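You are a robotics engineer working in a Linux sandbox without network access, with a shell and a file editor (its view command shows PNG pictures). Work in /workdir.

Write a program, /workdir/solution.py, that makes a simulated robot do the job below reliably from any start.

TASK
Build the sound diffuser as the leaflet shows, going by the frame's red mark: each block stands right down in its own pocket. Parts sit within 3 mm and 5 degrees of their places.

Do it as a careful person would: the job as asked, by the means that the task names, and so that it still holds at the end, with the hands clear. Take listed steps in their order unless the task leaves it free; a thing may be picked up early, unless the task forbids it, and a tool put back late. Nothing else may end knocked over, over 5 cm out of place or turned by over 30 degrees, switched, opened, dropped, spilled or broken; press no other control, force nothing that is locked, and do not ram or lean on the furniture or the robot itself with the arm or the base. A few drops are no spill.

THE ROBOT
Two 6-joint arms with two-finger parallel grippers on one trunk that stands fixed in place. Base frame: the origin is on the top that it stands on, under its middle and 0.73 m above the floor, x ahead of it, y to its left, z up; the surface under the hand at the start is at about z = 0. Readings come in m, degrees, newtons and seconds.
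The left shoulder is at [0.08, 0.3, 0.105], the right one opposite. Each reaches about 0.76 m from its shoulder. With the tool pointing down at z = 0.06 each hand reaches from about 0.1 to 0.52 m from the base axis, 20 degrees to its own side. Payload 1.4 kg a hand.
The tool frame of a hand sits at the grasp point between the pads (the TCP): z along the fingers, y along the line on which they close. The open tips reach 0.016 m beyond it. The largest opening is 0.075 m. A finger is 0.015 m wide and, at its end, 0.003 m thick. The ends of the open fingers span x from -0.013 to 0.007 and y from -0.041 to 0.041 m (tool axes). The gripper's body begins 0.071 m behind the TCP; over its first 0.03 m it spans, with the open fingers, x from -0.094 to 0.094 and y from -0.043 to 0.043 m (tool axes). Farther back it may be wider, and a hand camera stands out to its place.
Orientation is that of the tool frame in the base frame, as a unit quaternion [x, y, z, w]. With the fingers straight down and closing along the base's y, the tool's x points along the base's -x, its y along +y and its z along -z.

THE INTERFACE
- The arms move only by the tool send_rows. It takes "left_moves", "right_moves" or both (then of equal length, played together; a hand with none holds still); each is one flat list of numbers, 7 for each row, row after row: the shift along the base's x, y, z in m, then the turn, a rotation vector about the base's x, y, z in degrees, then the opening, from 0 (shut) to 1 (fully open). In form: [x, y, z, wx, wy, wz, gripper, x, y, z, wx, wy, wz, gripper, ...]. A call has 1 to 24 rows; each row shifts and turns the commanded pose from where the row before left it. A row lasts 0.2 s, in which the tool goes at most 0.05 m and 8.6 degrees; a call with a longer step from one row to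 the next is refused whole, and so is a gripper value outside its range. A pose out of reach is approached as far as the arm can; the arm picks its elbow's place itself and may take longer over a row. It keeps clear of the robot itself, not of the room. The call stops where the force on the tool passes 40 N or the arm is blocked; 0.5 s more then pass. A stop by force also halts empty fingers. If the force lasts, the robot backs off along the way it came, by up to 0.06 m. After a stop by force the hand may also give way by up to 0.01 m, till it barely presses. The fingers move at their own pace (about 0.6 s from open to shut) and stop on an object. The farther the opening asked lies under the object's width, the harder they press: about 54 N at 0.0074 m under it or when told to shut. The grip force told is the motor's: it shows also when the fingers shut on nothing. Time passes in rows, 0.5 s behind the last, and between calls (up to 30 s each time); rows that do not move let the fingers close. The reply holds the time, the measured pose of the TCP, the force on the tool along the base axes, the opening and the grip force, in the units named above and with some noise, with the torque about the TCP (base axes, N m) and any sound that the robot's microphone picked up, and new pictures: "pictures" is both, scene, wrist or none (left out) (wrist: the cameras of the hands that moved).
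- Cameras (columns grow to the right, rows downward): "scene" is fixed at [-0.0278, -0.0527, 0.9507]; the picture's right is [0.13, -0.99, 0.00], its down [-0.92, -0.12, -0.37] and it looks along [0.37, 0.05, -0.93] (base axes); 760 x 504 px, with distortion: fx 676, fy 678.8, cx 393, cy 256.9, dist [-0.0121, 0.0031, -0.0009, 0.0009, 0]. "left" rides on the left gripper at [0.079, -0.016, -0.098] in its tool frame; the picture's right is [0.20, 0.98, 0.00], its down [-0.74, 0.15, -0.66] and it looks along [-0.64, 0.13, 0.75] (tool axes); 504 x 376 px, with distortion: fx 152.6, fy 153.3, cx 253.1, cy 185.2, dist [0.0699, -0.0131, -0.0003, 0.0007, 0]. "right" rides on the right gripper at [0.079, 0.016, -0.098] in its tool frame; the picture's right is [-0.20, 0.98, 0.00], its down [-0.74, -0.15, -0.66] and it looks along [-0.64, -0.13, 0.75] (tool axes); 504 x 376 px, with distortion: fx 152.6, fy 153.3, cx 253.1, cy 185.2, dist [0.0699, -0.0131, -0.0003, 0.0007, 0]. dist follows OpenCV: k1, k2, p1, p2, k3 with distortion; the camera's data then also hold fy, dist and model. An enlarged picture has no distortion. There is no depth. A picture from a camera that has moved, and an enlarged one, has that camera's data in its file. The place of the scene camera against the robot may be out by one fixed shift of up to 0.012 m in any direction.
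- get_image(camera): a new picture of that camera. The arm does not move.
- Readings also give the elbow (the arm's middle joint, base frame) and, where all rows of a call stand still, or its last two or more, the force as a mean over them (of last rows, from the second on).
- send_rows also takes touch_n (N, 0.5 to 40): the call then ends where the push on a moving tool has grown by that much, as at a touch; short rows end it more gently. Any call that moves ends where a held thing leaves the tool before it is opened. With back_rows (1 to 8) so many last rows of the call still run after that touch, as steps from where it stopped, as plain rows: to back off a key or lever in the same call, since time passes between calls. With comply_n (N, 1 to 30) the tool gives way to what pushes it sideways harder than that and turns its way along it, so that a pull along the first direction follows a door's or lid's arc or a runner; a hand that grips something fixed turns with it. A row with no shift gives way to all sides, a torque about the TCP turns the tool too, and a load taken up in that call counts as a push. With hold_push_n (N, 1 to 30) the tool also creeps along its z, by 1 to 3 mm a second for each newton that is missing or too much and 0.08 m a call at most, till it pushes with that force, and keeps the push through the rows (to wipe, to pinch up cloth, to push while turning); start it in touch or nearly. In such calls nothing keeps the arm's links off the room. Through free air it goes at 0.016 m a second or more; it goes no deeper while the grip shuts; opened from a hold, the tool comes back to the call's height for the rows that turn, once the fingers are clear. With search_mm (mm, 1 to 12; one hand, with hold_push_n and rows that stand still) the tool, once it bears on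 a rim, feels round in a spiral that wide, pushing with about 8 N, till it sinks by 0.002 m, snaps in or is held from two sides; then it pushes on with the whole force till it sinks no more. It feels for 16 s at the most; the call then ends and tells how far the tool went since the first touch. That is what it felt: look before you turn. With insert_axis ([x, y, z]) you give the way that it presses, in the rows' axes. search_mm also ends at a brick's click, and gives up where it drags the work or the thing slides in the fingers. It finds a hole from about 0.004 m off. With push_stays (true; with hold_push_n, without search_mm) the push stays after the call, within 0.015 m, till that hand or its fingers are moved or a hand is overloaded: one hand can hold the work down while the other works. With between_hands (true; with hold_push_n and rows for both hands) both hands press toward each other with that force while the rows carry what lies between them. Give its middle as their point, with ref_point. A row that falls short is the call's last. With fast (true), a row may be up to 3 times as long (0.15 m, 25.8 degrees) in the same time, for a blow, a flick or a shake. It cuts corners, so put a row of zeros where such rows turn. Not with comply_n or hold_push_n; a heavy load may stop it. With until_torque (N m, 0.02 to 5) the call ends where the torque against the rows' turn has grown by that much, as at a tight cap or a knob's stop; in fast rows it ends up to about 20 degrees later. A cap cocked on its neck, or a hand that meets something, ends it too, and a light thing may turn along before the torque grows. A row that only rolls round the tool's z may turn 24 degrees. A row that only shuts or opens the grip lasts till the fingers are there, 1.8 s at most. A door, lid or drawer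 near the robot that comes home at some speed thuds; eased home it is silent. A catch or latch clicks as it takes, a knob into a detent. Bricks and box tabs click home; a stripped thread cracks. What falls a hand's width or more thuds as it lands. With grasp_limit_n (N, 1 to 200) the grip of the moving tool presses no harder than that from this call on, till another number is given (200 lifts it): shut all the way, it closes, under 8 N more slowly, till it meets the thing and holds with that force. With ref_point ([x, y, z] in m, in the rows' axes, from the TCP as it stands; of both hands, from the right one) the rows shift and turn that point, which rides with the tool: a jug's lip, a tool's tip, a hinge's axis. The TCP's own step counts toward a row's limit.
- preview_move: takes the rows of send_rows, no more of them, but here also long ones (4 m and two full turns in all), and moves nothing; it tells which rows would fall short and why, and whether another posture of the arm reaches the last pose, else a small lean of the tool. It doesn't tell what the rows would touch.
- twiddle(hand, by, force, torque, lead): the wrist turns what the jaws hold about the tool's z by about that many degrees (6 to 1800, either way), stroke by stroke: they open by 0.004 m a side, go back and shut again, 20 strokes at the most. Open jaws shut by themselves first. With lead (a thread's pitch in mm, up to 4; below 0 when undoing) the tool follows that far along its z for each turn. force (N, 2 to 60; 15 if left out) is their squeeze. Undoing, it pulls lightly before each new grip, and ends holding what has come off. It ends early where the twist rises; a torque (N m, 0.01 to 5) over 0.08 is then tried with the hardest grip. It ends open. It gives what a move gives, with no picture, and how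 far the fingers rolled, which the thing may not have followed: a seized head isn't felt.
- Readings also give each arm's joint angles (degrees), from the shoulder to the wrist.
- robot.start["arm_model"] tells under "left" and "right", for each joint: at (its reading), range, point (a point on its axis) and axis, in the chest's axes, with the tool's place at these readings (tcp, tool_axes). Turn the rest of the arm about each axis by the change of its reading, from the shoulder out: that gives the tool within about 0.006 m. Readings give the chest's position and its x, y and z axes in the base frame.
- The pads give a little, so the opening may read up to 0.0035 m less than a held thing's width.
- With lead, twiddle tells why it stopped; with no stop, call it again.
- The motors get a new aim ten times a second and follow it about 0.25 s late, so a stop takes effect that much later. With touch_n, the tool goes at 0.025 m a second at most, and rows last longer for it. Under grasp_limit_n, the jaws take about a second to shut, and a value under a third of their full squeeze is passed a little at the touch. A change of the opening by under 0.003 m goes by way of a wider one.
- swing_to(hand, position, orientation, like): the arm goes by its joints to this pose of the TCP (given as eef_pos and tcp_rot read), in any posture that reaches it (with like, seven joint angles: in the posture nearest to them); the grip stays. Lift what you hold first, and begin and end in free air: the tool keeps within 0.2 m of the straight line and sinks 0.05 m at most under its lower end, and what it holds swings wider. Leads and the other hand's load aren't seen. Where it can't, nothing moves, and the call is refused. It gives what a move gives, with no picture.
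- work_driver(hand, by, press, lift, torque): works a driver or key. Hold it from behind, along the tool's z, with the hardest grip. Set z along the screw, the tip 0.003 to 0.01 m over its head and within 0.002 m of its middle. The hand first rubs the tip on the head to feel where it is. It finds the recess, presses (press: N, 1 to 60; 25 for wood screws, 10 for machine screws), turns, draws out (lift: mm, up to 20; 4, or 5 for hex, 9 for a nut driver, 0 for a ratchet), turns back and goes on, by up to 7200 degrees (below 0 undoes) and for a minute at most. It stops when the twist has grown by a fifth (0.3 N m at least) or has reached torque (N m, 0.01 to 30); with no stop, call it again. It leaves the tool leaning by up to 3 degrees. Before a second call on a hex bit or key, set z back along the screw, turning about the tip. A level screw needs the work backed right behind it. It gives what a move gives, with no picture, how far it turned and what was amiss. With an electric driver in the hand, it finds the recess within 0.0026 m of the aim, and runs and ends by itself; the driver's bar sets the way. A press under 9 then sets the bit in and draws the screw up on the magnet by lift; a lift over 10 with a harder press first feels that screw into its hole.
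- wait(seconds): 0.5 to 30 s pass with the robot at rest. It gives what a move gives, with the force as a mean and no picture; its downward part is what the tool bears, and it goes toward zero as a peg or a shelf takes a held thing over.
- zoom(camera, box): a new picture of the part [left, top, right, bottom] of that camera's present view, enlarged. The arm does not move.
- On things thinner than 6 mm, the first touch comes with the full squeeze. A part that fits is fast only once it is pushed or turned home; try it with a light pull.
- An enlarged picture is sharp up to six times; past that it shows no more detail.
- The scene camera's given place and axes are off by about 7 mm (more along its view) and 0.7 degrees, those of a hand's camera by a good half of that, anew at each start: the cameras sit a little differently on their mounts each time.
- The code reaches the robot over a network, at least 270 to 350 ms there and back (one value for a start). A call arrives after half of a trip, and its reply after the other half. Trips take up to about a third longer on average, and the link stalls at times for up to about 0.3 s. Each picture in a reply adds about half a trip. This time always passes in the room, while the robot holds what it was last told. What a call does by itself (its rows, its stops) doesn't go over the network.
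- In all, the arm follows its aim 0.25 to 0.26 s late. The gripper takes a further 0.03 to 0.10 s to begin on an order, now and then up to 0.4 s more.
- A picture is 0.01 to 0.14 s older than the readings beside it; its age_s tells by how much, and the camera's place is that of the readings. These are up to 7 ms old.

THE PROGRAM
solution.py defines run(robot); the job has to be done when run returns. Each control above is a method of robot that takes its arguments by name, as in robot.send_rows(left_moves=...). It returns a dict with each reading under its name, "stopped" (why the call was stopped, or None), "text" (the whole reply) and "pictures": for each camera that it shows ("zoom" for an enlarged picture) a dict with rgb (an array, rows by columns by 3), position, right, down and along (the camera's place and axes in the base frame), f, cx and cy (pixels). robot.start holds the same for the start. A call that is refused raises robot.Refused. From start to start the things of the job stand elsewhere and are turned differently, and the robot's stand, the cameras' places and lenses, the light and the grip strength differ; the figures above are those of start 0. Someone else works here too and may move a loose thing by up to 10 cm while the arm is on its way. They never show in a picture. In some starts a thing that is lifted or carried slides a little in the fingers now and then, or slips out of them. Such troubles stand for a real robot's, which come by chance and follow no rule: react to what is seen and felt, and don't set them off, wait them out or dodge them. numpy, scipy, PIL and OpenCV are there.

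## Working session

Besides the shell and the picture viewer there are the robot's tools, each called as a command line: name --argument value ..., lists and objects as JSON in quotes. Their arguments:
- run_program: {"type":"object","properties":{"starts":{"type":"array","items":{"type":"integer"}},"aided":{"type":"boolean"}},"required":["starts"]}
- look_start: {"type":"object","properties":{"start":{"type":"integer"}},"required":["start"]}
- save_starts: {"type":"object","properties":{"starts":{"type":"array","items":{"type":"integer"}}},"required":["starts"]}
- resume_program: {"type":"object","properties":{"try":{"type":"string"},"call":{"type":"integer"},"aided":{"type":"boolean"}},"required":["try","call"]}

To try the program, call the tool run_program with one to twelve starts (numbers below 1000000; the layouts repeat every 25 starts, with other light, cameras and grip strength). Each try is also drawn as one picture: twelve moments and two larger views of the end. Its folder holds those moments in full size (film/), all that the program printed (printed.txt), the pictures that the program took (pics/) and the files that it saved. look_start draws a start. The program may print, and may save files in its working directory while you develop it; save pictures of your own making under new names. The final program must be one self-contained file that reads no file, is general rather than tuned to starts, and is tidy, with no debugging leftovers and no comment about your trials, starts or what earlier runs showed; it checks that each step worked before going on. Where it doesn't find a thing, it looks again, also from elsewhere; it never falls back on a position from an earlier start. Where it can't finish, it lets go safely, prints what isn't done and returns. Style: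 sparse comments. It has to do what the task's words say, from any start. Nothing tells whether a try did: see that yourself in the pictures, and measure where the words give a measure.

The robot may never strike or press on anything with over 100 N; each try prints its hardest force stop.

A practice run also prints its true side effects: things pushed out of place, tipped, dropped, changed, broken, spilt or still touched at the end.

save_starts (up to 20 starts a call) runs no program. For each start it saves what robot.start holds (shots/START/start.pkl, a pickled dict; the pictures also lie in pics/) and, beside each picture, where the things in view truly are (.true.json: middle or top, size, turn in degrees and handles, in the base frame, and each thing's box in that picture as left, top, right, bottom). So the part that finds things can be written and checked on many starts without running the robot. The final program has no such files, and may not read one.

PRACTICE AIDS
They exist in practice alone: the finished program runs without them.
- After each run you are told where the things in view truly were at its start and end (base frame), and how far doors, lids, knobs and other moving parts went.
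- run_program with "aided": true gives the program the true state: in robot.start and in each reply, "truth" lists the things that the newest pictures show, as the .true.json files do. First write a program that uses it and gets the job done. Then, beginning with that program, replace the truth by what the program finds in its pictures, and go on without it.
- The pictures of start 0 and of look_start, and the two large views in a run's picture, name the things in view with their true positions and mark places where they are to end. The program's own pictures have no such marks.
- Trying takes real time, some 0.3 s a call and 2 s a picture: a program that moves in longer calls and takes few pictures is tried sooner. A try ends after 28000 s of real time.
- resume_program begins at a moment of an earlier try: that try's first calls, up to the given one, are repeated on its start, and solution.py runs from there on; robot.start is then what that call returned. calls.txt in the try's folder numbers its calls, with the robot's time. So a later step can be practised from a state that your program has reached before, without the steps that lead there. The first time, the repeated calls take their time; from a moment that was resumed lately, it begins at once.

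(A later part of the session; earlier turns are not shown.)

run_program --starts '[500076,500093,500047,500016,500011,500042,500049,500065,500098,500068,500067,31012]'

```text
start 500076: the program ran to its end; ended at 758 s after 458 calls; force stops 0; side effects: none; picture: runs/034_start500076/film.png
truly, at the start (base frame, m): diffuser frame middle [0.278, -0.012, 0.016], turned -90.0 degrees; short block middle [0.206, -0.175, 0.015], turned -64.0 degrees; short block middle [0.19, 0.184, 0.015], turned -98.0 degrees; short block middle [0.405, 0.278, 0.015], turned -81.0 degrees; short block middle [0.369, 0.14, 0.015], turned -47.0 degrees; medium block middle [0.368, -0.234, 0.028], turned -67.0 degrees; medium block middle [0.321, -0.159, 0.028], turned -116.0 degrees; medium block middle [0.103, 0.168, 0.028], turned 17.0 degrees; medium block middle [0.236, -0.296, 0.028], turned -54.0 degrees; long block middle [0.468, -0.055, 0.04], turned -81.0 degrees; long block middle [0.291, 0.134, 0.04], turned -80.0 degrees; long block middle [0.275, 0.234, 0.04], turned -75.0 degrees; long block middle [0.458, -0.214, 0.04], turned 161.0 degrees; extra long block middle [0.465, -0.291, 0.053], turned -93.0 degrees; extra long block middle [0.117, -0.168, 0.053], turned -92.0 degrees; extra long block middle [0.461, 0.124, 0.053], turned -115.0 degrees
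truly, at the end (base frame, m): diffuser frame middle [0.276, -0.012, 0.016], turned -90.0 degrees; short block middle [0.253, 0.058, 0.033], turned 0.0 degrees; short block middle [0.347, 0.012, 0.033], turned -90.0 degrees; short block middle [0.299, -0.082, 0.033], turned 180.0 degrees; short block middle [0.207, -0.035, 0.033], turned 0.0 degrees; medium block middle [0.207, 0.059, 0.046], turned 0.0 degrees; medium block middle [0.3, 0.012, 0.046], turned -91.0 degrees; medium block middle [0.346, -0.082, 0.046], turned -1.0 degrees; medium block middle [0.253, -0.035, 0.046], turned 0.0 degrees; long block middle [0.207, 0.012, 0.058], turned 0.0 degrees; long block middle [0.347, 0.058, 0.058], turned -90.0 degrees; long block middle [0.3, -0.035, 0.058], turned -91.0 degrees; long block middle [0.253, -0.081, 0.058], turned 180.0 degrees; extra long block middle [0.206, -0.081, 0.071], turned -90.0 degrees; extra long block middle [0.347, -0.036, 0.071], turned 0.0 degrees; extra long block middle [0.253, 0.012, 0.071], turned -90.0 degrees
seated 16 calls 458 sim 757.7 real 1045 cpu 98 troubles []

start 500093: the program ran to its end; ended at 658 s after 410 calls; force stops 0; side effects: none; picture: runs/034_start500093/film.png
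truly, at the start (base frame, m): diffuser frame middle [0.301, -0.374, 0.016], turned -87.0 degrees; short block middle [0.164, -0.557, 0.015], turned -109.0 degrees; short block middle [0.204, -0.22, 0.015], turned -97.0 degrees; short block middle [0.456, -0.118, 0.015], turned -90.0 degrees; short block middle [0.44, -0.21, 0.015], turned 66.0 degrees; medium block middle [0.384, -0.541, 0.028], turned -92.0 degrees; medium block middle [0.289, -0.528, 0.028], turned -106.0 degrees; medium block middle [0.122, -0.128, 0.028], turned -119.0 degrees; medium block middle [0.305, -0.62, 0.028], turned -106.0 degrees; long block middle [0.474, -0.401, 0.04], turned -75.0 degrees; long block middle [0.306, -0.211, 0.04], turned -76.0 degrees; long block middle [0.295, -0.1, 0.04], turned -108.0 degrees; long block middle [0.395, -0.62, 0.04], turned -152.0 degrees; extra long block middle [0.479, -0.653, 0.053], turned -82.0 degrees; extra long block middle [0.083, -0.464, 0.053], turned 50.0 degrees; extra long block middle [0.467, -0.299, 0.053], turned 24.0 degrees
truly, at the end (base frame, m): diffuser frame middle [0.301, -0.374, 0.016], turned -87.0 degrees; short block middle [0.328, -0.443, 0.033], turned -87.0 degrees; short block middle [0.232, -0.4, 0.033], turned -177.0 degrees; short block middle [0.371, -0.347, 0.033], turned -87.0 degrees; short block middle [0.275, -0.305, 0.033], turned 93.0 degrees; medium block middle [0.279, -0.398, 0.046], turned -87.0 degrees; medium block middle [0.374, -0.441, 0.046], turned -87.0 degrees; medium block middle [0.324, -0.349, 0.046], turned -177.0 degrees; medium block middle [0.228, -0.307, 0.046], turned -88.0 degrees; long block middle [0.23, -0.354, 0.058], turned -88.0 degrees; long block middle [0.326,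 -0.396, 0.058], turned -87.0 degrees; long block middle [0.281, -0.445, 0.058], turned -177.0 degrees; long block middle [0.368, -0.3, 0.058], turned -87.0 degrees; extra long block middle [0.277, -0.352, 0.071], turned -87.0 degrees; extra long block middle [0.234, -0.447, 0.071], turned 93.0 degrees; extra long block middle [0.372, -0.394, 0.071], turned 2.0 degrees
seated 16 calls 410 sim 657.5 real 903 cpu 76 troubles ['long block: a block is not where it was']

start 500047: the program ran to its end; ended at 794 s after 487 calls; force stops 0; side effects: none; picture: runs/034_start500047/film.png
truly, at the start (base frame, m): diffuser frame middle [0.346, -0.001, 0.016], turned -92.0 degrees; short block middle [0.124, -0.063, 0.015], turned -134.0 degrees; short block middle [0.157, 0.017, 0.015], turned -122.0 degrees; short block middle [0.575, 0.243, 0.015], turned -146.0 degrees; short block middle [0.38, 0.153, 0.015], turned -101.0 degrees; medium block middle [0.367, -0.182, 0.028], turned -93.0 degrees; medium block middle [0.266, -0.18, 0.028], turned -82.0 degrees; medium block middle [0.24, 0.247, 0.028], turned 6.0 degrees; medium block middle [0.306, -0.293, 0.028], turned -79.0 degrees; long block middle [0.459, -0.191, 0.04], turned -68.0 degrees; long block middle [0.29, 0.158, 0.04], turned -65.0 degrees; long block middle [0.303, 0.231, 0.04], turned -86.0 degrees; long block middle [0.379, -0.294, 0.04], turned -86.0 degrees; extra long block middle [0.46, -0.296, 0.053], turned -61.0 degrees; extra long block middle [0.118, -0.17, 0.053], turned -130.0 degrees; extra long block middle [0.461, 0.17, 0.053], turned -88.0 degrees
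truly, at the end (base frame, m): diffuser frame middle [0.346, -0.001, 0.016], turned -92.0 degrees; short block middle [0.367, -0.072, 0.033], turned 179.0 degrees; short block middle [0.275, -0.022, 0.033], turned 178.0 degrees; short block middle [0.417, 0.02, 0.033], turned 178.0 degrees; short block middle [0.324, 0.069, 0.033], turned -92.0 degrees; medium block middle [0.414, -0.073, 0.046], turned -92.0 degrees; medium block middle [0.277, 0.071, 0.046], turned -2.0 degrees; medium block middle [0.37, 0.021, 0.046], turned -1.0 degrees; medium block middle [0.322, -0.024, 0.046], turned -92.0 degrees; long block middle [0.276, 0.024, 0.058], turned -1.0 degrees; long block middle [0.369, -0.025, 0.058], turned -91.0 degrees; long block middle [0.418, 0.067, 0.058], turned -92.0 degrees; long block middle [0.32, -0.071, 0.058], turned -1.0 degrees; extra long block middle [0.415, -0.026, 0.071], turned -1.0 degrees; extra long block middle [0.274, -0.069, 0.071], turned -92.0 degrees; extra long block middle [0.371, 0.068, 0.071], turned -91.0 degrees
seated 16 calls 487 sim 793.7 real 1103 cpu 121 troubles []

start 500016: the program ran to its end; ended at 759 s after 451 calls; force stops 0; side effects: none; picture: runs/034_start500016/film.png
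truly, at the start (base frame, m): diffuser frame middle [0.31, -0.065, 0.016], turned -84.0 degrees; short block middle [0.187, -0.245, 0.015], turned 64.0 degrees; short block middle [0.176, 0.098, 0.015], turned -54.0 degrees; short block middle [0.478, 0.167, 0.015], turned -75.0 degrees; short block middle [0.381, 0.095, 0.015], turned -79.0 degrees; medium block middle [0.481, -0.165, 0.028], turned -85.0 degrees; medium block middle [0.318, -0.223, 0.028], turned -120.0 degrees; medium block middle [0.072, 0.08, 0.028], turned 144.0 degrees; medium block middle [0.309, -0.345, 0.028], turned -102.0 degrees; long block middle [0.473, -0.231, 0.04], turned -6.0 degrees; long block middle [0.312, 0.092, 0.04], turned -76.0 degrees; long block middle [0.263, 0.174, 0.04], turned -119.0 degrees; long block middle [0.394, -0.353, 0.04], turned -112.0 degrees; extra long block middle [0.483, -0.333, 0.053], turned -83.0 degrees; extra long block middle [0.196, -0.319, 0.053], turned -107.0 degrees; extra long block middle [0.478, 0.038, 0.053], turned -98.0 degrees
truly, at the end (base frame, m): diffuser frame middle [0.31, -0.065, 0.016], turned -84.0 degrees; short block middle [0.28, 0.002, 0.033], turned 95.0 degrees; short block middle [0.378, -0.035, 0.033], turned -84.0 degrees; short block middle [0.243, -0.096, 0.033], turned -84.0 degrees; short block middle [0.34, -0.133, 0.033], turned -84.0 degrees; medium block middle [0.289, -0.091, 0.046], turned 6.0 degrees; medium block middle [0.331, -0.039, 0.046], turned -85.0 degrees; medium block middle [0.387, -0.129, 0.046], turned 5.0 degrees; medium block middle [0.234, -0.002, 0.046], turned 6.0 degrees; long block middle [0.238, -0.049, 0.058], turned 6.0 degrees; long block middle [0.373, 0.011, 0.058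], turned -84.0 degrees; long block middle [0.335, -0.087, 0.058], turned -175.0 degrees; long block middle [0.293, -0.137, 0.058], turned -85.0 degrees; extra long block middle [0.326, 0.007, 0.071], turned -84.0 degrees; extra long block middle [0.284, -0.045, 0.071], turned -174.0 degrees; extra long block middle [0.247, -0.142, 0.071], turned -84.0 degrees
seated 16 calls 451 sim 758.5 real 1015 cpu 99 troubles []

start 500011: the program ran to its end; ended at 785 s after 479 calls; force stops 0; side effects: none; picture: runs/034_start500011/film.png
truly, at the start (base frame, m): diffuser frame middle [0.327, -0.086, 0.016], turned -88.0 degrees; short block middle [0.147, -0.078, 0.015], turned -116.0 degrees; short block middle [0.104, 0.025, 0.015], turned -122.0 degrees; short block middle [0.368, 0.144, 0.015], turned -65.0 degrees; medium block middle [0.406, -0.258, 0.028], turned -89.0 degrees; medium block middle [0.306, -0.24, 0.028], turned -98.0 degrees; medium block middle [0.154, 0.144, 0.028], turned -76.0 degrees; medium block middle [0.341, -0.314, 0.028], turned -80.0 degrees; long block middle [0.476, -0.246, 0.04], turned -110.0 degrees; long block middle [0.294, 0.063, 0.04], turned -79.0 degrees; long block middle [0.294, 0.19, 0.04], turned -90.0 degrees; long block middle [0.294, -0.386, 0.04], turned 155.0 degrees; extra long block middle [0.454, -0.334, 0.053], turned -78.0 degrees; extra long block middle [0.188, -0.345, 0.053], turned -88.0 degrees; extra long block middle [0.462, 0.066, 0.053], turned 26.0 degrees; extra long block middle [0.403, 0.215, 0.053], turned -90.0 degrees
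truly, at the end (base frame, m): diffuser frame middle [0.327, -0.086, 0.016], turned -88.0 degrees; short block middle [0.301, -0.017, 0.033], turned -88.0 degrees; short block middle [0.396, -0.06, 0.033], turned -88.0 degrees; short block middle [0.353, -0.155, 0.033], turned -88.0 degrees; short block middle [0.258, -0.112, 0.033], turned -88.0 degrees; medium block middle [0.305, -0.11, 0.046], turned -88.0 degrees; medium block middle [0.401, -0.153, 0.046], turned -88.0 degrees; medium block middle [0.349, -0.062, 0.046], turned -88.0 degrees; medium block middle [0.254, -0.018, 0.046], turned 2.0 degrees; long block middle [0.256, -0.065, 0.058], turned -88.0 degrees; long block middle [0.394, -0.013, 0.058], turned -88.0 degrees; long block middle [0.352, -0.108, 0.058], turned -88.0 degrees; long block middle [0.307, -0.157, 0.058], turned -178.0 degrees; extra long block middle [0.398, -0.106, 0.071], turned -88.0 degrees; extra long block middle [0.303, -0.064, 0.071], turned 2.0 degrees; extra long block middle [0.26, -0.159, 0.071], turned 3.0 degrees
seated 16 calls 479 sim 784.5 real 1046 cpu 100 troubles ['short block: a block is not where it was']

start 500042: the program ran to its end; ended at 721 s after 441 calls; force stops 0; side effects: none; picture: runs/034_start500042/film.png
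truly, at the start (base frame, m): diffuser frame middle [0.319, -0.066, 0.016], turned -90.0 degrees; short block middle [0.154, -0.021, 0.015], turned -85.0 degrees; short block middle [0.491, 0.193, 0.015], turned -92.0 degrees; short block middle [0.368, 0.088, 0.015], turned -89.0 degrees; medium block middle [0.463, -0.142, 0.028], turned -98.0 degrees; medium block middle [0.164, -0.142, 0.028], turned -120.0 degrees; medium block middle [0.118, 0.154, 0.028], turned -55.0 degrees; medium block middle [0.301, -0.223, 0.028], turned -79.0 degrees; long block middle [0.471, -0.27, 0.04], turned -90.0 degrees; long block middle [0.294, 0.102, 0.04], turned -105.0 degrees; long block middle [0.304, 0.192, 0.04], turned -102.0 degrees; long block middle [0.375, -0.303, 0.04], turned -103.0 degrees; extra long block middle [0.428, -0.375, 0.053], turned -86.0 degrees; extra long block middle [0.217, -0.325, 0.053], turned -76.0 degrees; extra long block middle [0.448, 0.084, 0.053], turned -140.0 degrees; extra long block middle [0.374, 0.155, 0.053], turned -96.0 degrees
truly, at the end (base frame, m): diffuser frame middle [0.319, -0.066, 0.016], turned -90.0 degrees; short block middle [0.39, -0.043, 0.033], turned -1.0 degrees; short block middle [0.297, 0.004, 0.033], turned -90.0 degrees; short block middle [0.249, -0.089, 0.033], turned -91.0 degrees; short block middle [0.342, -0.137, 0.033], turned -90.0 degrees; medium block middle [0.343, -0.043, 0.046], turned -90.0 degrees; medium block middle [0.25, 0.005, 0.046], turned -90.0 degrees; medium block middle [0.389, -0.136, 0.046], turned 180.0 degrees; medium block middle [0.295, -0.089, 0.046], turned -90.0 degrees; long block middle [0.295, -0.136, 0.058], turned -90.0 degrees; long block middle [0.249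, -0.043, 0.058], turned -90.0 degrees; long block middle [0.343, -0.089, 0.058], turned -90.0 degrees; long block middle [0.39, 0.004, 0.058], turned -91.0 degrees; extra long block middle [0.249, -0.136, 0.071], turned 0.0 degrees; extra long block middle [0.389, -0.09, 0.071], turned -1.0 degrees; extra long block middle [0.296, -0.043, 0.071], turned 179.0 degrees
seated 16 calls 441 sim 720.5 real 1027 cpu 92 troubles ['long block: the block does not go in']

start 500049: the program ran to its end; ended at 692 s after 432 calls; force stops 0; side effects: none; picture: runs/034_start500049/film.png
truly, at the start (base frame, m): diffuser frame middle [0.324, -0.073, 0.016], turned -91.0 degrees; short block middle [0.168, -0.086, 0.015], turned -52.0 degrees; short block middle [0.122, 0.039, 0.015], turned -164.0 degrees; short block middle [0.556, 0.169, 0.015], turned 145.0 degrees; short block middle [0.398, 0.104, 0.015], turned -71.0 degrees; medium block middle [0.369, -0.242, 0.028], turned -113.0 degrees; medium block middle [0.267, -0.236, 0.028], turned -123.0 degrees; medium block middle [0.112, 0.127, 0.028], turned -68.0 degrees; medium block middle [0.291, -0.337, 0.028], turned -103.0 degrees; long block middle [0.439, -0.234, 0.04], turned -16.0 degrees; long block middle [0.303, 0.09, 0.04], turned -76.0 degrees; long block middle [0.271, 0.176, 0.04], turned -97.0 degrees; long block middle [0.37, -0.31, 0.04], turned -88.0 degrees; extra long block middle [0.45, -0.358, 0.053], turned -101.0 degrees; extra long block middle [0.199, -0.315, 0.053], turned -117.0 degrees; extra long block middle [0.47, 0.108, 0.053], turned -83.0 degrees
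truly, at the end (base frame, m): diffuser frame middle [0.324, -0.073, 0.016], turned -91.0 degrees; short block middle [0.303, -0.003, 0.033], turned -1.0 degrees; short block middle [0.253, -0.095, 0.033], turned 178.0 degrees; short block middle [0.346, -0.144, 0.033], turned 89.0 degrees; short block middle [0.395, -0.051, 0.033], turned -91.0 degrees; medium block middle [0.393, -0.145, 0.046], turned -91.0 degrees; medium block middle [0.255, -0.002, 0.046], turned -91.0 degrees; medium block middle [0.348, -0.051, 0.046], turned -1.0 degrees; medium block middle [0.3, -0.096, 0.046], turned -91.0 degrees; long block middle [0.3, -0.143, 0.058], turned -1.0 degrees; long block middle [0.396, -0.004, 0.058], turned -91.0 degrees; long block middle [0.347, -0.097, 0.058], turned -91.0 degrees; long block middle [0.255, -0.048, 0.058], turned -1.0 degrees; extra long block middle [0.252, -0.142, 0.071], turned -91.0 degrees; extra long block middle [0.394, -0.098, 0.071], turned -91.0 degrees; extra long block middle [0.301, -0.05, 0.071], turned -92.0 degrees
seated 16 calls 432 sim 692.2 real 952 cpu 75 troubles ['extra long block: it has slid in the fingers']

start 500065: the program ran to its end; ended at 705 s after 423 calls; force stops 0; side effects: none; picture: runs/034_start500065/film.png
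truly, at the start (base frame, m): diffuser frame middle [0.335, 0.047, 0.016], turned -91.0 degrees; short block middle [0.201, -0.125, 0.015], turned 35.0 degrees; short block middle [0.112, 0.135, 0.015], turned -54.0 degrees; short block middle [0.442, 0.285, 0.015], turned -83.0 degrees; short block middle [0.364, 0.201, 0.015], turned -83.0 degrees; medium block middle [0.376, -0.16, 0.028], turned -155.0 degrees; medium block middle [0.175, -0.013, 0.028], turned -98.0 degrees; medium block middle [0.161, 0.284, 0.028], turned -78.0 degrees; medium block middle [0.329, -0.24, 0.028], turned -46.0 degrees; long block middle [0.469, -0.142, 0.04], turned -104.0 degrees; long block middle [0.293, 0.202, 0.04], turned -79.0 degrees; long block middle [0.297, 0.266, 0.04], turned -97.0 degrees; long block middle [0.412, -0.281, 0.04], turned -26.0 degrees; extra long block middle [0.493, -0.217, 0.053], turned -109.0 degrees; extra long block middle [0.183, -0.217, 0.053], turned -124.0 degrees; extra long block middle [0.473, 0.196, 0.053], turned -89.0 degrees
truly, at the end (base frame, m): diffuser frame middle [0.335, 0.047, 0.016], turned -91.0 degrees; short block middle [0.264, 0.025, 0.033], turned -1.0 degrees; short block middle [0.314, 0.118, 0.033], turned -2.0 degrees; short block middle [0.357, -0.024, 0.033], turned -92.0 degrees; short block middle [0.406, 0.069, 0.033], turned -91.0 degrees; medium block middle [0.359, 0.07, 0.046], turned -91.0 degrees; medium block middle [0.312, 0.024, 0.046], turned -91.0 degrees; medium block middle [0.266, 0.119, 0.046], turned -91.0 degrees; medium block middle [0.403, -0.025, 0.046], turned -1.0 degrees; long block middle [0.31, -0.023, 0.058], turned -91.0 degrees; long block middle [0.265, 0.072, 0.058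], turned -91.0 degrees; long block middle [0.407, 0.115, 0.058], turned -91.0 degrees; long block middle [0.358, 0.023, 0.058], turned -1.0 degrees; extra long block middle [0.405, 0.022, 0.071], turned -91.0 degrees; extra long block middle [0.263, -0.021, 0.071], turned -91.0 degrees; extra long block middle [0.36, 0.116, 0.071], turned -91.0 degrees
seated 16 calls 423 sim 704.4 real 918 cpu 67 troubles ['short block: the fingers do not get down to the block']

start 500098: the program ran to its end; ended at 748 s after 452 calls; force stops 0; side effects: none; picture: runs/034_start500098/film.png
truly, at the start (base frame, m): diffuser frame middle [0.278, -0.309, 0.016], turned -93.0 degrees; short block middle [0.069, -0.474, 0.015], turned -65.0 degrees; short block middle [0.16, -0.107, 0.015], turned -111.0 degrees; short block middle [0.375, -0.072, 0.015], turned -77.0 degrees; short block middle [0.328, -0.155, 0.015], turned -91.0 degrees; medium block middle [0.321, -0.464, 0.028], turned -100.0 degrees; medium block middle [0.069, -0.095, 0.028], turned -35.0 degrees; medium block middle [0.244, -0.594, 0.028], turned -100.0 degrees; long block middle [0.408, -0.462, 0.04], turned -85.0 degrees; long block middle [0.246, -0.157, 0.04], turned -80.0 degrees; long block middle [0.212, -0.039, 0.04], turned -101.0 degrees; long block middle [0.311, -0.57, 0.04], turned -87.0 degrees; extra long block middle [0.45, -0.553, 0.053], turned -104.0 degrees; extra long block middle [0.172, -0.6, 0.053], turned -76.0 degrees; extra long block middle [0.396, -0.147, 0.053], turned 19.0 degrees; extra long block middle [0.307, -0.088, 0.053], turned -89.0 degrees
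truly, at the end (base frame, m): diffuser frame middle [0.278, -0.309, 0.016], turned -93.0 degrees; short block middle [0.258, -0.238, 0.033], turned 88.0 degrees; short block middle [0.207, -0.329, 0.033], turned 177.0 degrees; short block middle [0.349, -0.289, 0.033], turned -93.0 degrees; short block middle [0.299, -0.38, 0.033], turned -93.0 degrees; medium block middle [0.345, -0.382, 0.046], turned -93.0 degrees; medium block middle [0.211, -0.235, 0.046], turned -3.0 degrees; medium block middle [0.302, -0.286, 0.046], turned 177.0 degrees; medium block middle [0.253, -0.331, 0.046], turned -93.0 degrees; long block middle [0.301, -0.333, 0.058], turned -93.0 degrees; long block middle [0.209, -0.282, 0.058], turned -92.0 degrees; long block middle [0.252, -0.378, 0.058], turned 177.0 degrees; long block middle [0.352, -0.242, 0.058], turned -3.0 degrees; extra long block middle [0.205, -0.376, 0.071], turned -93.0 degrees; extra long block middle [0.256, -0.284, 0.071], turned -3.0 degrees; extra long block middle [0.305, -0.24, 0.071], turned -3.0 degrees
seated 16 calls 452 sim 748.1 real 1050 cpu 111 troubles ['short block: a block is not where it was']

start 500068: the program ran to its end; ended at 632 s after 393 calls; force stops 0; side effects: none; picture: runs/034_start500068/film.png
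truly, at the start (base frame, m): diffuser frame middle [0.301, -0.374, 0.016], turned -87.0 degrees; short block middle [0.164, -0.557, 0.015], turned -109.0 degrees; short block middle [0.204, -0.22, 0.015], turned -97.0 degrees; short block middle [0.456, -0.118, 0.015], turned -90.0 degrees; short block middle [0.44, -0.21, 0.015], turned 66.0 degrees; medium block middle [0.384, -0.541, 0.028], turned -92.0 degrees; medium block middle [0.289, -0.528, 0.028], turned -106.0 degrees; medium block middle [0.122, -0.128, 0.028], turned -119.0 degrees; medium block middle [0.305, -0.62, 0.028], turned -106.0 degrees; long block middle [0.474, -0.401, 0.04], turned -75.0 degrees; long block middle [0.306, -0.211, 0.04], turned -76.0 degrees; long block middle [0.295, -0.1, 0.04], turned -108.0 degrees; long block middle [0.395, -0.62, 0.04], turned -152.0 degrees; extra long block middle [0.479, -0.653, 0.053], turned -82.0 degrees; extra long block middle [0.083, -0.464, 0.053], turned 50.0 degrees; extra long block middle [0.467, -0.299, 0.053], turned 24.0 degrees
truly, at the end (base frame, m): diffuser frame middle [0.301, -0.374, 0.016], turned -87.0 degrees; short block middle [0.328, -0.443, 0.033], turned -88.0 degrees; short block middle [0.232, -0.401, 0.033], turned -177.0 degrees; short block middle [0.37, -0.347, 0.033], turned -87.0 degrees; short block middle [0.275, -0.305, 0.033], turned 93.0 degrees; medium block middle [0.279, -0.398, 0.046], turned -88.0 degrees; medium block middle [0.374, -0.44, 0.046], turned -87.0 degrees; medium block middle [0.323, -0.35, 0.046], turned -178.0 degrees; medium block middle [0.228, -0.307, 0.046], turned -87.0 degrees; long block middle [0.23, -0.353, 0.058], turned -87.0 degrees; long block middle [0.369, -0.301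, 0.058], turned -87.0 degrees; long block middle [0.281, -0.445, 0.058], turned -177.0 degrees; long block middle [0.325, -0.396, 0.058], turned -88.0 degrees; extra long block middle [0.277, -0.351, 0.071], turned 3.0 degrees; extra long block middle [0.234, -0.447, 0.071], turned 93.0 degrees; extra long block middle [0.372, -0.394, 0.071], turned 3.0 degrees
seated 16 calls 393 sim 632.2 real 881 cpu 75 troubles []

start 500067: the program ran to its end; ended at 891 s after 511 calls; force stops 0; side effects: none; picture: runs/034_start500067/film.png
truly, at the start (base frame, m): diffuser frame middle [0.319, -0.066, 0.016], turned -90.0 degrees; short block middle [0.215, -0.217, 0.015], turned 22.0 degrees; short block middle [0.154, -0.021, 0.015], turned -85.0 degrees; short block middle [0.491, 0.193, 0.015], turned -92.0 degrees; short block middle [0.368, 0.088, 0.015], turned -89.0 degrees; medium block middle [0.463, -0.142, 0.028], turned -98.0 degrees; medium block middle [0.164, -0.142, 0.028], turned -120.0 degrees; medium block middle [0.118, 0.154, 0.028], turned -55.0 degrees; medium block middle [0.301, -0.223, 0.028], turned -79.0 degrees; long block middle [0.471, -0.27, 0.04], turned -90.0 degrees; long block middle [0.294, 0.102, 0.04], turned -105.0 degrees; long block middle [0.304, 0.192, 0.04], turned -102.0 degrees; long block middle [0.375, -0.303, 0.04], turned -103.0 degrees; extra long block middle [0.428, -0.375, 0.053], turned -86.0 degrees; extra long block middle [0.217, -0.325, 0.053], turned -76.0 degrees; extra long block middle [0.448, 0.084, 0.053], turned -140.0 degrees
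truly, at the end (base frame, m): diffuser frame middle [0.317, -0.066, 0.016], turned -91.0 degrees; short block middle [0.388, -0.044, 0.033], turned 0.0 degrees; short block middle [0.294, 0.004, 0.033], turned -90.0 degrees; short block middle [0.247, -0.089, 0.033], turned -90.0 degrees; short block middle [0.339, -0.136, 0.033], turned -91.0 degrees; medium block middle [0.34, -0.043, 0.046], turned -90.0 degrees; medium block middle [0.387, -0.137, 0.046], turned 179.0 degrees; medium block middle [0.247, 0.005, 0.046], turned 179.0 degrees; medium block middle [0.293, -0.089, 0.046], turned -90.0 degrees; long block middle [0.247, -0.042, 0.058], turned 0.0 degrees; long block middle [0.388, 0.003, 0.058], turned -91.0 degrees; long block middle [0.293, -0.136, 0.058], turned 180.0 degrees; long block middle [0.34, -0.089, 0.058], turned 179.0 degrees; extra long block middle [0.294, -0.042, 0.071], turned 0.0 degrees; extra long block middle [0.341, 0.004, 0.071], turned -1.0 degrees; extra long block middle [0.246, -0.135, 0.071], turned 180.0 degrees
seated 16 calls 511 sim 891.3 real 1203 cpu 98 troubles ['long block: the block does not go in', 'long block: stopped in row 8 (right hand): the held th', 'long block: stopped in row 9 (right hand): the held th', 'long block: stopped in row 23 (right hand): the held t']

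start 31012: the program ran to its end; ended at 712 s after 437 calls; force stops 0; side effects: none; picture: runs/034_start31012/film.png
truly, at the start (base frame, m): diffuser frame middle [0.238, -0.028, 0.016], turned -92.0 degrees; short block middle [0.063, -0.078, 0.015], turned 106.0 degrees; short block middle [0.138, 0.137, 0.015], turned -55.0 degrees; short block middle [0.413, 0.249, 0.015], turned -91.0 degrees; short block middle [0.325, 0.14, 0.015], turned -97.0 degrees; medium block middle [0.344, -0.206, 0.028], turned -78.0 degrees; medium block middle [0.265, -0.188, 0.028], turned -130.0 degrees; medium block middle [0.172, 0.244, 0.028], turned -107.0 degrees; medium block middle [0.155, -0.29, 0.028], turned -75.0 degrees; long block middle [0.395, -0.138, 0.04], turned -80.0 degrees; long block middle [0.252, 0.16, 0.04], turned -78.0 degrees; long block middle [0.255, 0.255, 0.04], turned -71.0 degrees; long block middle [0.361, -0.297, 0.04], turned -96.0 degrees; extra long block middle [0.444, -0.291, 0.053], turned -115.0 degrees; extra long block middle [0.084, -0.145, 0.053], turned -87.0 degrees; extra long block middle [0.402, 0.072, 0.053], turned -81.0 degrees
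truly, at the end (base frame, m): diffuser frame middle [0.238, -0.028, 0.016], turned -92.0 degrees; short block middle [0.167, -0.048, 0.033], turned 88.0 degrees; short block middle [0.309, -0.007, 0.033], turned -2.0 degrees; short block middle [0.218, 0.044, 0.033], turned -92.0 degrees; short block middle [0.258, -0.099, 0.033], turned -92.0 degrees; medium block middle [0.171, 0.046, 0.046], turned -3.0 degrees; medium block middle [0.305, -0.1, 0.046], turned -92.0 degrees; medium block middle [0.262, -0.005, 0.046], turned 178.0 degrees; medium block middle [0.214, -0.05, 0.046], turned -3.0 degrees; long block middle [0.212, -0.097, 0.058], turned -92.0 degrees; long block middle [0.169, -0.002, 0.058], turned -92.0 degrees; long block middle [0.261, -0.052, 0.058], turned -93.0 degrees; long block middle [0.311, 0.04, 0.058], turned -2.0 degrees; extra long block middle [0.165, -0.095, 0.071], turned -92.0 degrees; extra long block middle [0.307, -0.054, 0.071], turned -2.0 degrees; extra long block middle [0.264, 0.042, 0.071], turned -93.0 degrees
seated 16 calls 437 sim 711.7 real 974 cpu 81 troubles ['short block: the block is not made out']
```

```bash
cd /workdir && grep -n -B62 -A12 "PRINT long block: the block does not go in" runs/034_start500042/log.txt | cut -c1-190 | grep -v "look" | head -90
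```

```text
378-  #215 t386 r 3   tcp [112.0, 154.0, 51.0] miss [-0.3, -1.0, -2.0] F [0.9, -0.2, 1.1] gap 0.0412 
379-PLACE (0, 3) q [30.0, 9.0, 106.0, 42.0, 10.0, 25.0] cost 0
380-  #217 t393 r 28   tcp [373.0, -133.0, 116.0] miss [-0.6, 0.7, 0.2] F [0.6, 0.3, -0.5] gap 0.0412 foot [0.21, 0.34, 46.5] tilt [0.0, -0.2] yaw 0.6
382-      see b4 True 0.76/0.87 [1.4, 0.1, -0.4] [-0.3, -0.2, -0.4]
383-      see frame True 0.71/0.95 0.74/0.95 [1.1, -1.0, -0.1] [-0.1, 0.1, -0.0]
384-    => foot [0.34, 1.84, 48.08] tilt [-0.1, 0.0] yaw 0.2 held [1.5, 0.1, 24.9]
385-  #219 t395 r 3 {'touch_n': 12}  tcp [370.0, -134.0, 101.0] miss [-1.7, -0.2, -0.7] F [-1.1, 0.0, 0.3] gap 0.0412 foot [-1.99, -0.31, 31.41] tilt [0.3, 0.1] yaw 0.0
386-  #220 t397 r 2 {'touch_n': 12}  tcp [371.0, -134.0, 91.0] miss [-0.7, -0.4, -0.4] F [1.3, -0.1, 0.1] gap 0.0412 foot [-0.37, -0.46, 21.58] tilt [-0.3, 0.1] yaw -0.3
388-      see b4 True 0.68/0.91 0.70/0.91 0.71/0.91 [-0.0, -0.0, 0.0] [0.0, 0.1, 0.1]
389-      see frame True 0.70/0.96 0.72/0.96 [0.5, -0.6, -0.1] [-0.0, 0.2, -0.2]
390-    => foot [0.5, -1.08, 21.43] tilt [-0.2, 0.2] yaw -0.3 held [1.6, 0.1, 24.9]
391-  #222 t398 r 2 {'touch_n': 12}  tcp [371.0, -134.0, 89.0] miss [-0.7, -0.9, -0.4] F [-3.3, -2.1, -1.2] gap 0.0412 foot [-0.78, -0.8, 18.66] tilt [0.1, -0.0] yaw 0.2
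392-  #223 t400 r 2 {'touch_n': 12}  tcp [371.0, -133.0, 89.0] miss [-0.3, 0.3, 0.3] F [-0.5, 0.6, -0.8] gap 0.0412 foot [-0.07, 0.35, 19.29] tilt [-0.2, -0.1] yaw -0.2
393-  #224 t401 r 3 {'touch_n': 8}  tcp [373.0, -133.0, 70.0] miss [1.2, 0.2, 1.4] F [0.8, -0.5, -0.1] gap 0.0412 foot [1.0, 0.01, 0.5] tilt [0.2, 0.2] yaw -0.1
395-      see b4 True 0.63/0.92 0.67/0.92 0.68/0.92 [-0.1, 0.0, 0.0] [0.1, 0.0, 0.1]
396-      see frame True 0.67/0.90 0.68/0.90 [0.2, -0.1, 0.2] [0.1, 0.2, -0.1]
397-    => foot [1.57, -0.5, 0.25] tilt [0.1, 0.2] yaw -0.2 held [1.6, 0.2, 24.8]
398-  #226 t404 r 3   tcp [374.0, -133.0, 70.0] miss [0.2, 0.8, 0.2] F [0.7, -0.6, -0.1] gap 0.049 foot [2.07, 0.52, 0.35] tilt [-0.1, -0.0] yaw -0.0
399-  #227 t406 r 7   tcp [373.0, -133.0, 117.0] miss [-0.7, -0.0, -3.4] F [-0.2, 0.5, -1.4] gap 0.049 
401-      see frame True 0.68/0.93 0.70/0.93 [-0.2, 0.2, 0.3] [0.0, 0.2, -0.2]
402-SEATED b4 True [0.5, -0.1, 0.0] [0.0, -0.0]
403-PICK right b9 [285.0, 106.0, 40.0] lean 10 q [62.0, 44.0, 51.0, 69.0, -2.0, -17.0] cost 0.0 cpu 66
404-  #231 t411 r 13   tcp [285.0, 104.0, 141.0] miss [1.4, 2.7, 4.4] F [-0.4, -1.8, 0.1] gap 0.0552 
406-      see frame None [0.0, 0.0, 0.0] [0.0, 0.0, 0.0]
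407-  #233 t413 r 4   tcp [282.0, 97.0, 105.0] miss [-1.1, -4.3, -2.2] F [-2.8, -4.4, -1.8] gap 0.0552 
409-      see frame None [0.0, -0.0, 0.0] [-0.0, 0.0, -0.0]
410-  #235 t415 r 3 {'touch_n': 12}  tcp [283.0, 101.0, 85.0] miss [-0.7, 0.6, -1.7] F [2.0, 2.3, 1.0] gap 0.0552 
411-  #236 t416 r 2 {'touch_n': 12}  tcp [283.0, 101.0, 77.0] miss [-0.4, 0.2, -0.2] F [1.1, 2.4, 0.6] gap 0.0552 
412-  #237 t418 r 3   tcp [283.0, 101.0, 77.0] miss [-0.6, 0.3, 0.5] F [0.2, 0.5, 0.4] gap 0.0412 
413-PLACE (0, 0) q [46.0, 38.0, 58.0, 71.0, -7.0, -48.0] cost 0
414-  #238 t421 r 13   tcp [382.0, 1.0, 165.0] miss [4.3, 4.7, 3.8] F [-0.4, 0.4, -2.0] gap 0.0412 foot [7.07, 6.35, 70.37] tilt [-3.7, -4.2] yaw -0.1
416-      see b9 True 0.82/0.91 [-0.0, -0.6, 0.1] [0.7, -0.4, -0.1]
417-      see frame True 0.63/0.95 0.67/0.95 [0.6, -0.1, 1.0] [-0.3, 0.0, -0.3]
418-    => foot [6.58, 7.04, 71.49] tilt [-4.4, -5.0] yaw 0.0 held [1.2, 0.0, 37.4]
419-  #240 t423 r 2 {'touch_n': 12}  tcp [383.0, 5.0, 156.0] miss [5.6, 6.6, -0.5] F [-4.8, -4.1, -4.2] gap 0.0412 foot [7.28, 8.56, 60.81] tilt [-3.7, -3.9] yaw 0.3
420-  #241 t424 r 2 {'touch_n': 12}  tcp [382.0, 4.0, 155.0] miss [4.6, 6.0, -2.1] F [1.0, 1.4, -0.6] gap 0.0412 foot [5.87, 7.43, 59.34] tilt [-3.4, -3.6] yaw 0.2
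421-  #242 t426 r 2 {'touch_n': 12} out of reach tcp [380.0, 1.0, 154.0] miss [2.4, 2.7, -2.9] F [3.2, 3.3, 0.7] gap 0.0412 foot [2.87, 3.56, 58.81] tilt [-2.8, -3.1] yaw 0.1
423-      see b9 True 0.77/0.93 [-0.0, -0.0, 0.1] [0.0, 0.1, 0.0]
424-      see frame True 0.64/0.92 0.64/0.91 [-2.5, -1.5, 1.9] [-0.4, 0.4, -0.1]
425-      see b5 True 0.67/0.54 [-0.0, -0.1, -0.1] [0.0, -0.0, 0.1]
426-      see b13 True 0.57/0.75 0.71/0.80 [-1.9, -1.6, 0.1] [-0.0, -0.1, -3.1]
427-    => foot [6.37, 4.79, 57.92] tilt [-3.1, -3.5] yaw 0.0 held [1.2, 0.0, 37.3]
428-  #244 t429 r 4 {'touch_n': 12}  tcp [374.0, -8.0, 125.0] miss [-6.8, -9.9, 9.2] F [4.9, 4.0, 4.6] gap 0.0412 foot [-7.54, -11.79, 28.89] tilt [0.5, 1.6] yaw 0.0
429-  #245 t430 r 3 {'touch_n': 12}  tcp [375.0, -7.0, 123.0] miss [-5.9, -8.5, 7.5] F [0.1, -1.4, 3.7] gap 0.0412 foot [-6.41, -10.2, 27.08] tilt [0.4, 1.4] yaw -0.2
430-  #246 t432 r 2 {'touch_n': 12}  tcp [376.0, -6.0, 122.0] miss [-4.7, -7.9, 6.9] F [-1.6, -2.5, 5.7] gap 0.0412 foot [-5.25, -9.35, 26.44] tilt [0.4, 1.2] yaw -0.2
431-  #247 t433 r 2 {'touch_n': 12}  tcp [376.0, -5.0, 122.0] miss [-4.5, -7.1, 6.9] F [0.2, -0.8, 10.5] gap 0.0412 foot [-4.59, -8.35, 26.28] tilt [0.1, 1.1] yaw -0.4
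432-  #248 t434 r 3 {'touch_n': 8} TOUCH tcp [375.0, -7.0, 125.0] miss [-5.1, -8.9, 30.5] F [-0.3, 1.0, -0.1] gap 0.0412 foot [-4.35, -9.91, 29.71] tilt [-0.5, 1.2] yaw -0.9
434-      see b9 True 0.43/0.86 0.78/0.92 [0.1, -1.2, 0.2] [-2.6, -0.0, -0.5]
435-      see frame True 0.55/0.89 0.56/0.89 [-0.3, 1.1, 0.0] [-0.1, 0.2, -0.1]
436-      see b6 True 0.18/0.56 [0.1, 0.0, -0.0] [0.0, -0.0, -0.0]
437-      see b13 True 0.49/0.79 0.85/0.88 [1.5, 2.9, -0.2] [-0.0, 0.0, 2.6]
438-    => foot [-4.33, -14.16, 30.88] tilt [-0.5, 3.6] yaw -1.3 held [2.4, -0.1, 37.0]
439-!! Trouble in place the block does not go in
440:PRINT long block: the block does not go in
441-PLACE (3, 1) q [57.0, 6.0, 101.0, 56.0, -7.0, -37.0] cost 0
442-  #251 t439 r 13   tcp [240.0, -41.0, 155.0] miss [-1.0, 3.7, -8.4] F [0.0, -0.3, -0.4] gap 0.0412 foot [-1.81, 2.41, 59.95] tilt [0.6, 0.2] yaw 0.4
444-      see b9 True 0.76/0.93 [-0.1, -0.0, -0.0] [0.0, 0.1, 0.1]
445-      see frame True 0.70/0.83 0.71/0.83 [-0.4, 0.1, 0.8] [-0.3, 0.1, 0.0]
446-    => foot [-0.38, 2.38, 59.68] tilt [0.7, 0.1] yaw 0.4 held [2.5, -0.0, 37.0]
447-  #253 t441 r 2 {'touch_n': 12}  tcp [238.0, -43.0, 157.0] miss [-2.0, 0.5, -0.7] F [2.3, 1.9, 0.9] gap 0.0412 foot [-2.56, 0.65, 61.35] tilt [0.4, -0.1] yaw 0.1
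448-  #254 t443 r 3 {'touch_n': 12}  tcp [239.0, -43.0, 128.0] miss [-1.8, 0.2, 0.2] F [1.8, 0.4, 0.0] gap 0.0412 foot [-1.92, -0.3, 32.27] tilt [0.1, 0.3] yaw -0.2
449-  #255 t444 r 2 {'touch_n': 12}  tcp [240.0, -43.0, 118.0] miss [-0.1, 0.5, 0.9] F [0.4, 1.7, -1.2] gap 0.0412 foot [0.34, 0.39, 22.79] tilt [-0.3, 0.0] yaw -0.2
451-      see b9 True 0.77/0.93 [-0.1, 0.0, -0.0] [0.1, 0.1, 0.1]
452-      see frame True 0.65/0.83 0.66/0.83 [0.4, -0.9, 0.7] [-0.1, 0.1, 0.1]
```

```bash
cd /workdir && grep -n -B14 -A14 "PRINT short block: the fingers" runs/034_start500065/log.txt | cut -c1-190; grep -n -B10 -A22 "PRINT short block: the block is not made" runs/034_start31012/log.txt | cut -c1-190
```

```text
104-      see frame True 0.67/0.93 0.67/0.93 [-0.4, -0.1, 0.8] [-0.2, 0.1, -0.1]
105-SEATED b0 True [-0.2, 0.4, -0.2] [0.0, -0.0]
106-PICK left b1 [455.0, 283.0, 15.0] lean 0 q [-1.0, 42.0, 68.0, 75.0, 0.0, -7.0] cost 0.2 cpu 25
107-  #63 t168 l 20   tcp [452.0, 280.0, 98.0] miss [1.2, -0.6, 3.9] F [0.5, -0.1, 0.6] gap 0.055 
108-  #64 look l f 307 drift [0.0, -0.1, 0.1]
109-      see frame None [0.0, 0.0, 0.0] [0.0, 0.0, -0.0]
110-  #65 t171 l 4   tcp [451.0, 283.0, 65.0] miss [0.2, 0.6, 1.5] F [2.1, -0.7, 1.4] gap 0.055 
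111-  #66 look l f 581 drift [-0.1, 0.1, 0.0]
112-      see frame None [0.0, 0.0, 0.0] [-0.0, -0.0, 0.0]
113-  #67 t174 l 3 {'touch_n': 12}  tcp [450.0, 283.0, 50.0] miss [-0.5, 1.3, 6.6] F [-1.4, 0.5, 2.7] gap 0.055 
114-  #68 t175 l 3 {'touch_n': 12} TOUCH tcp [450.0, 284.0, 51.0] miss [-0.6, 2.3, 17.4] F [1.1, -0.8, 0.3] gap 0.055 
115-  #69 t177 l 6   tcp [449.0, 284.0, 85.0] miss [-0.6, -0.6, -5.3] F [-0.2, -0.1, -0.6] gap 0.055 
116-FORGET b1 [456.0, 283.0, 15.0]
117-!! Trouble in pick the fingers do not get down to the block
118:PRINT short block: the fingers do not get down to the block
119-  #70 t178 l 3   tcp [449.0, 284.0, 85.0] miss [0.1, 0.0, 0.0] F [0.4, 0.3, -0.3] gap 0.055 
120-  #71 t180 l 8   tcp [449.0, 283.0, 146.0] miss [-0.2, -0.6, 0.4] F [0.5, 0.1, -0.5] gap 0.055 
121-SEARCH [0.45557696 0.2827719  0.01450402]
122-VIEW left [450.0, 286.0, 20.0]
123-  #72 t185 l 19   tcp [448.0, 303.0, 191.0] miss [0.7, -0.1, 1.8] F [1.3, 0.3, 0.0] gap 0.055 
124-  #73 look l f 323 drift [0.4, -0.4, -0.1]
125-      see frame None [0.0, 0.0, 0.0] [-0.0, 0.0, -0.0]
126-VIEW left [430.0, 306.0, 20.0]
127-  #75 t193 l 28   tcp [449.0, 400.0, 233.0] miss [-0.9, 0.3, 2.0] F [0.8, 0.8, -0.2] gap 0.055 
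128-  #76 look l f 369 drift [-0.7, 0.0, -0.1]
129-      see frame None [-0.0, 0.0, 0.0] [-0.0, -0.0, 0.0]
130-FOUND 16 faint [] leaflets [[534.0, 173.0], [480.0, 615.0]]
131-PICK left b2 [210.0, -126.0, 15.0] lean 0 q [-64.0, 42.0, 68.0, 76.0, 1.0, -98.0] cost 0.2 cpu 27
132-  #79 t200 l 19   tcp [206.0, -127.0, 94.0] miss [0.1, 1.6, 0.4] F [2.0, -3.8, 1.3] gap 0.055 
174-PICK right b2 [60.0, -80.0, 15.0] lean 20 q [89.0, -20.0, 141.0, 38.0, -8.0, -10.0] cost 5.8 cpu 41
175-  #101 t207 l 20   tcp [296.0, 361.0, 274.0] miss [-0.1, -0.9, 1.5] F [0.6, 0.5, -0.7] gap 0.049 
176-  #102 t212 r 23   tcp [61.0, -86.0, 96.0] miss [-0.5, 0.3, 0.5] F [0.3, 0.3, 1.9] gap 0.0549 
177-  #103 look r f 342 drift [1.0, -0.8, -0.4]
178-      see frame True 0.63/0.82 0.64/0.82 [-1.8, 1.3, -0.5] [0.4, 0.1, 0.1]
179-  #104 t214 r 3   tcp [61.0, -86.0, 67.0] miss [-0.7, 0.9, 0.9] F [-0.3, 0.0, 0.1] gap 0.0549 
180-  #105 look r f 595 drift [0.9, -0.8, -0.8]
181-      see frame None [-0.0, 0.0, 0.0] [-0.0, 0.0, -0.0]
182-FORGET b2 [60.0, -80.0, 15.0]
183-!! Trouble in pick the block is not made out
184:PRINT short block: the block is not made out
185-  #106 t216 r 3   tcp [59.0, -86.0, 67.0] miss [-0.9, 0.7, 0.8] F [0.0, -0.5, -0.4] gap 0.0549 
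186-  #107 t218 r 8   tcp [59.0, -85.0, 125.0] miss [-0.7, 0.1, -1.7] F [0.0, 0.3, 0.2] gap 0.0549 
187-SEARCH [ 0.05965693 -0.08025946  0.01462395]
188-VIEW right [90.0, -74.0, 20.0]
189-  #108 t222 r 15   tcp [59.0, -135.0, 161.0] miss [0.2, -0.1, 1.3] F [0.4, 1.3, 0.4] gap 0.0549 
190-  #109 look r f 303 drift [1.7, -0.3, 0.0]
191-      see frame True 0.67/0.94 0.66/0.94 [0.0, -0.2, 0.8] [-0.1, -0.3, 0.2]
192-VIEW right [90.0, -94.0, 20.0]
193-  #111 t231 r 36   tcp [38.0, -75.0, 194.0] miss [-2.8, -0.9, -2.0] F [0.2, -0.8, -0.8] gap 0.0549 
194-  #112 look r f 482 drift [0.3, 1.0, 0.3]
195-      see frame True 0.67/0.93 0.70/0.94 [-0.0, -0.1, 0.1] [0.1, 0.0, -0.1]
196-FOUND 16 faint [] leaflets [[445.0, -30.0], [412.0, 500.0]]
197-PICK right b2 [60.0, -80.0, 15.0] lean 20 q [89.0, -20.0, 141.0, 37.0, -8.0, -11.0] cost 8.3 cpu 43
198-  #115 t238 r 23   tcp [63.0, -86.0, 96.0] miss [1.4, 0.7, 3.0] F [0.4, -0.5, 0.2] gap 0.0549 
199-  #116 look r f 340 drift [0.9, -0.8, -0.8]
200-      see frame True 0.61/0.82 0.59/0.83 [-1.1, 1.1, -0.7] [0.3, 0.1, 0.0]
201-  #117 t241 r 4   tcp [60.0, -87.0, 63.0] miss [-1.4, -0.3, 0.1] F [0.4, 1.1, 1.4] gap 0.0549 
202-  #118 look r f 609 drift [1.0, -0.7, -1.0]
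203-      see frame None [-0.0, 0.0, -0.0] [-0.0, -0.0, -0.0]
204-  #119 t243 r 3 {'touch_n': 12}  tcp [60.0, -86.0, 44.0] miss [-1.4, 1.1, 0.8] F [0.4, 0.1, 0.4] gap 0.0549 
205-  #120 t244 r 2 {'touch_n': 12}  tcp [61.0, -87.0, 33.0] miss [-0.3, 0.1, 0.3] F [0.0, 1.0, -0.2] gap 0.0549 
206-  #121 t245 r 3   tcp [61.0, -86.0, 33.0] miss [-0.1, 0.4, 0.1] F [0.8, 0.5, 1.0] gap 0.0409 
```

```bash
cd /workdir && ls && wc -l src/*.py && cat build.sh
```

```text
a.txt
b.txt
build.sh
dev.py
dry.py
fake.py
m.png
mkresume.py
o1.txt
o2.txt
pics
replay.py
runs
self.pkl
shots
solution.py
solution_012.py
src
src_012
src_014
src_021
src_022
src_024
src_026
start0
t1.py
t10.py
t11.py
t12.py
t13.py
t14.py
t15.py
t16.py
t17.py
t18.py
t19.py
t2.py
t20.py
t21.py
t22.py
t23.py
t24.py
t3.py
t30.py
t31.py
t32.py
t33.py
t34.py
t4.py
t40.py
t41.py
t42.py
t43.py
t44.py
t45.py
t46.py
t47.py
t48.py
t49.py
t5.py
t50.py
t51.py
t52.py
t53.py
t54.py
t55.py
t56.py
t57.py
t58.py
t59.py
t6.py
t60.py
t61.py
t62.py
t63.py
t64.py
t65.py
t66.py
t67.py
t68.py
t69.py
t7.py
t70.py
t71.py
t72.py
t73.py
t74.py
t75.py
t76.py
t77.py
t78.py
t79.py
t8.py
t80.py
t81.py
t82.py
t83.py
t84.py
t85.py
t86.py
t87.py
t88.py
t9.py
tmp
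tools.py
tro.sh
   103 src/debug.py
   139 src/find.py
   620 src/job.py
   143 src/kin.py
   152 src/model.py
   127 src/move.py
    37 src/p4.py
    23 src/p5.py
    23 src/p6.py
    27 src/p7.py
   355 src/plan.py
   294 src/see.py
   227 src/world.py
  2270 total
#!/bin/bash
cd /workdir
cat src/{kin,model,see,world,find,plan,move,job}.py > solution.py
[ "$1" = final ] || cat src/debug.py >> solution.py
python3 -c "import ast;ast.parse(open('/workdir/solution.py').read())" && wc -l solution.py
```

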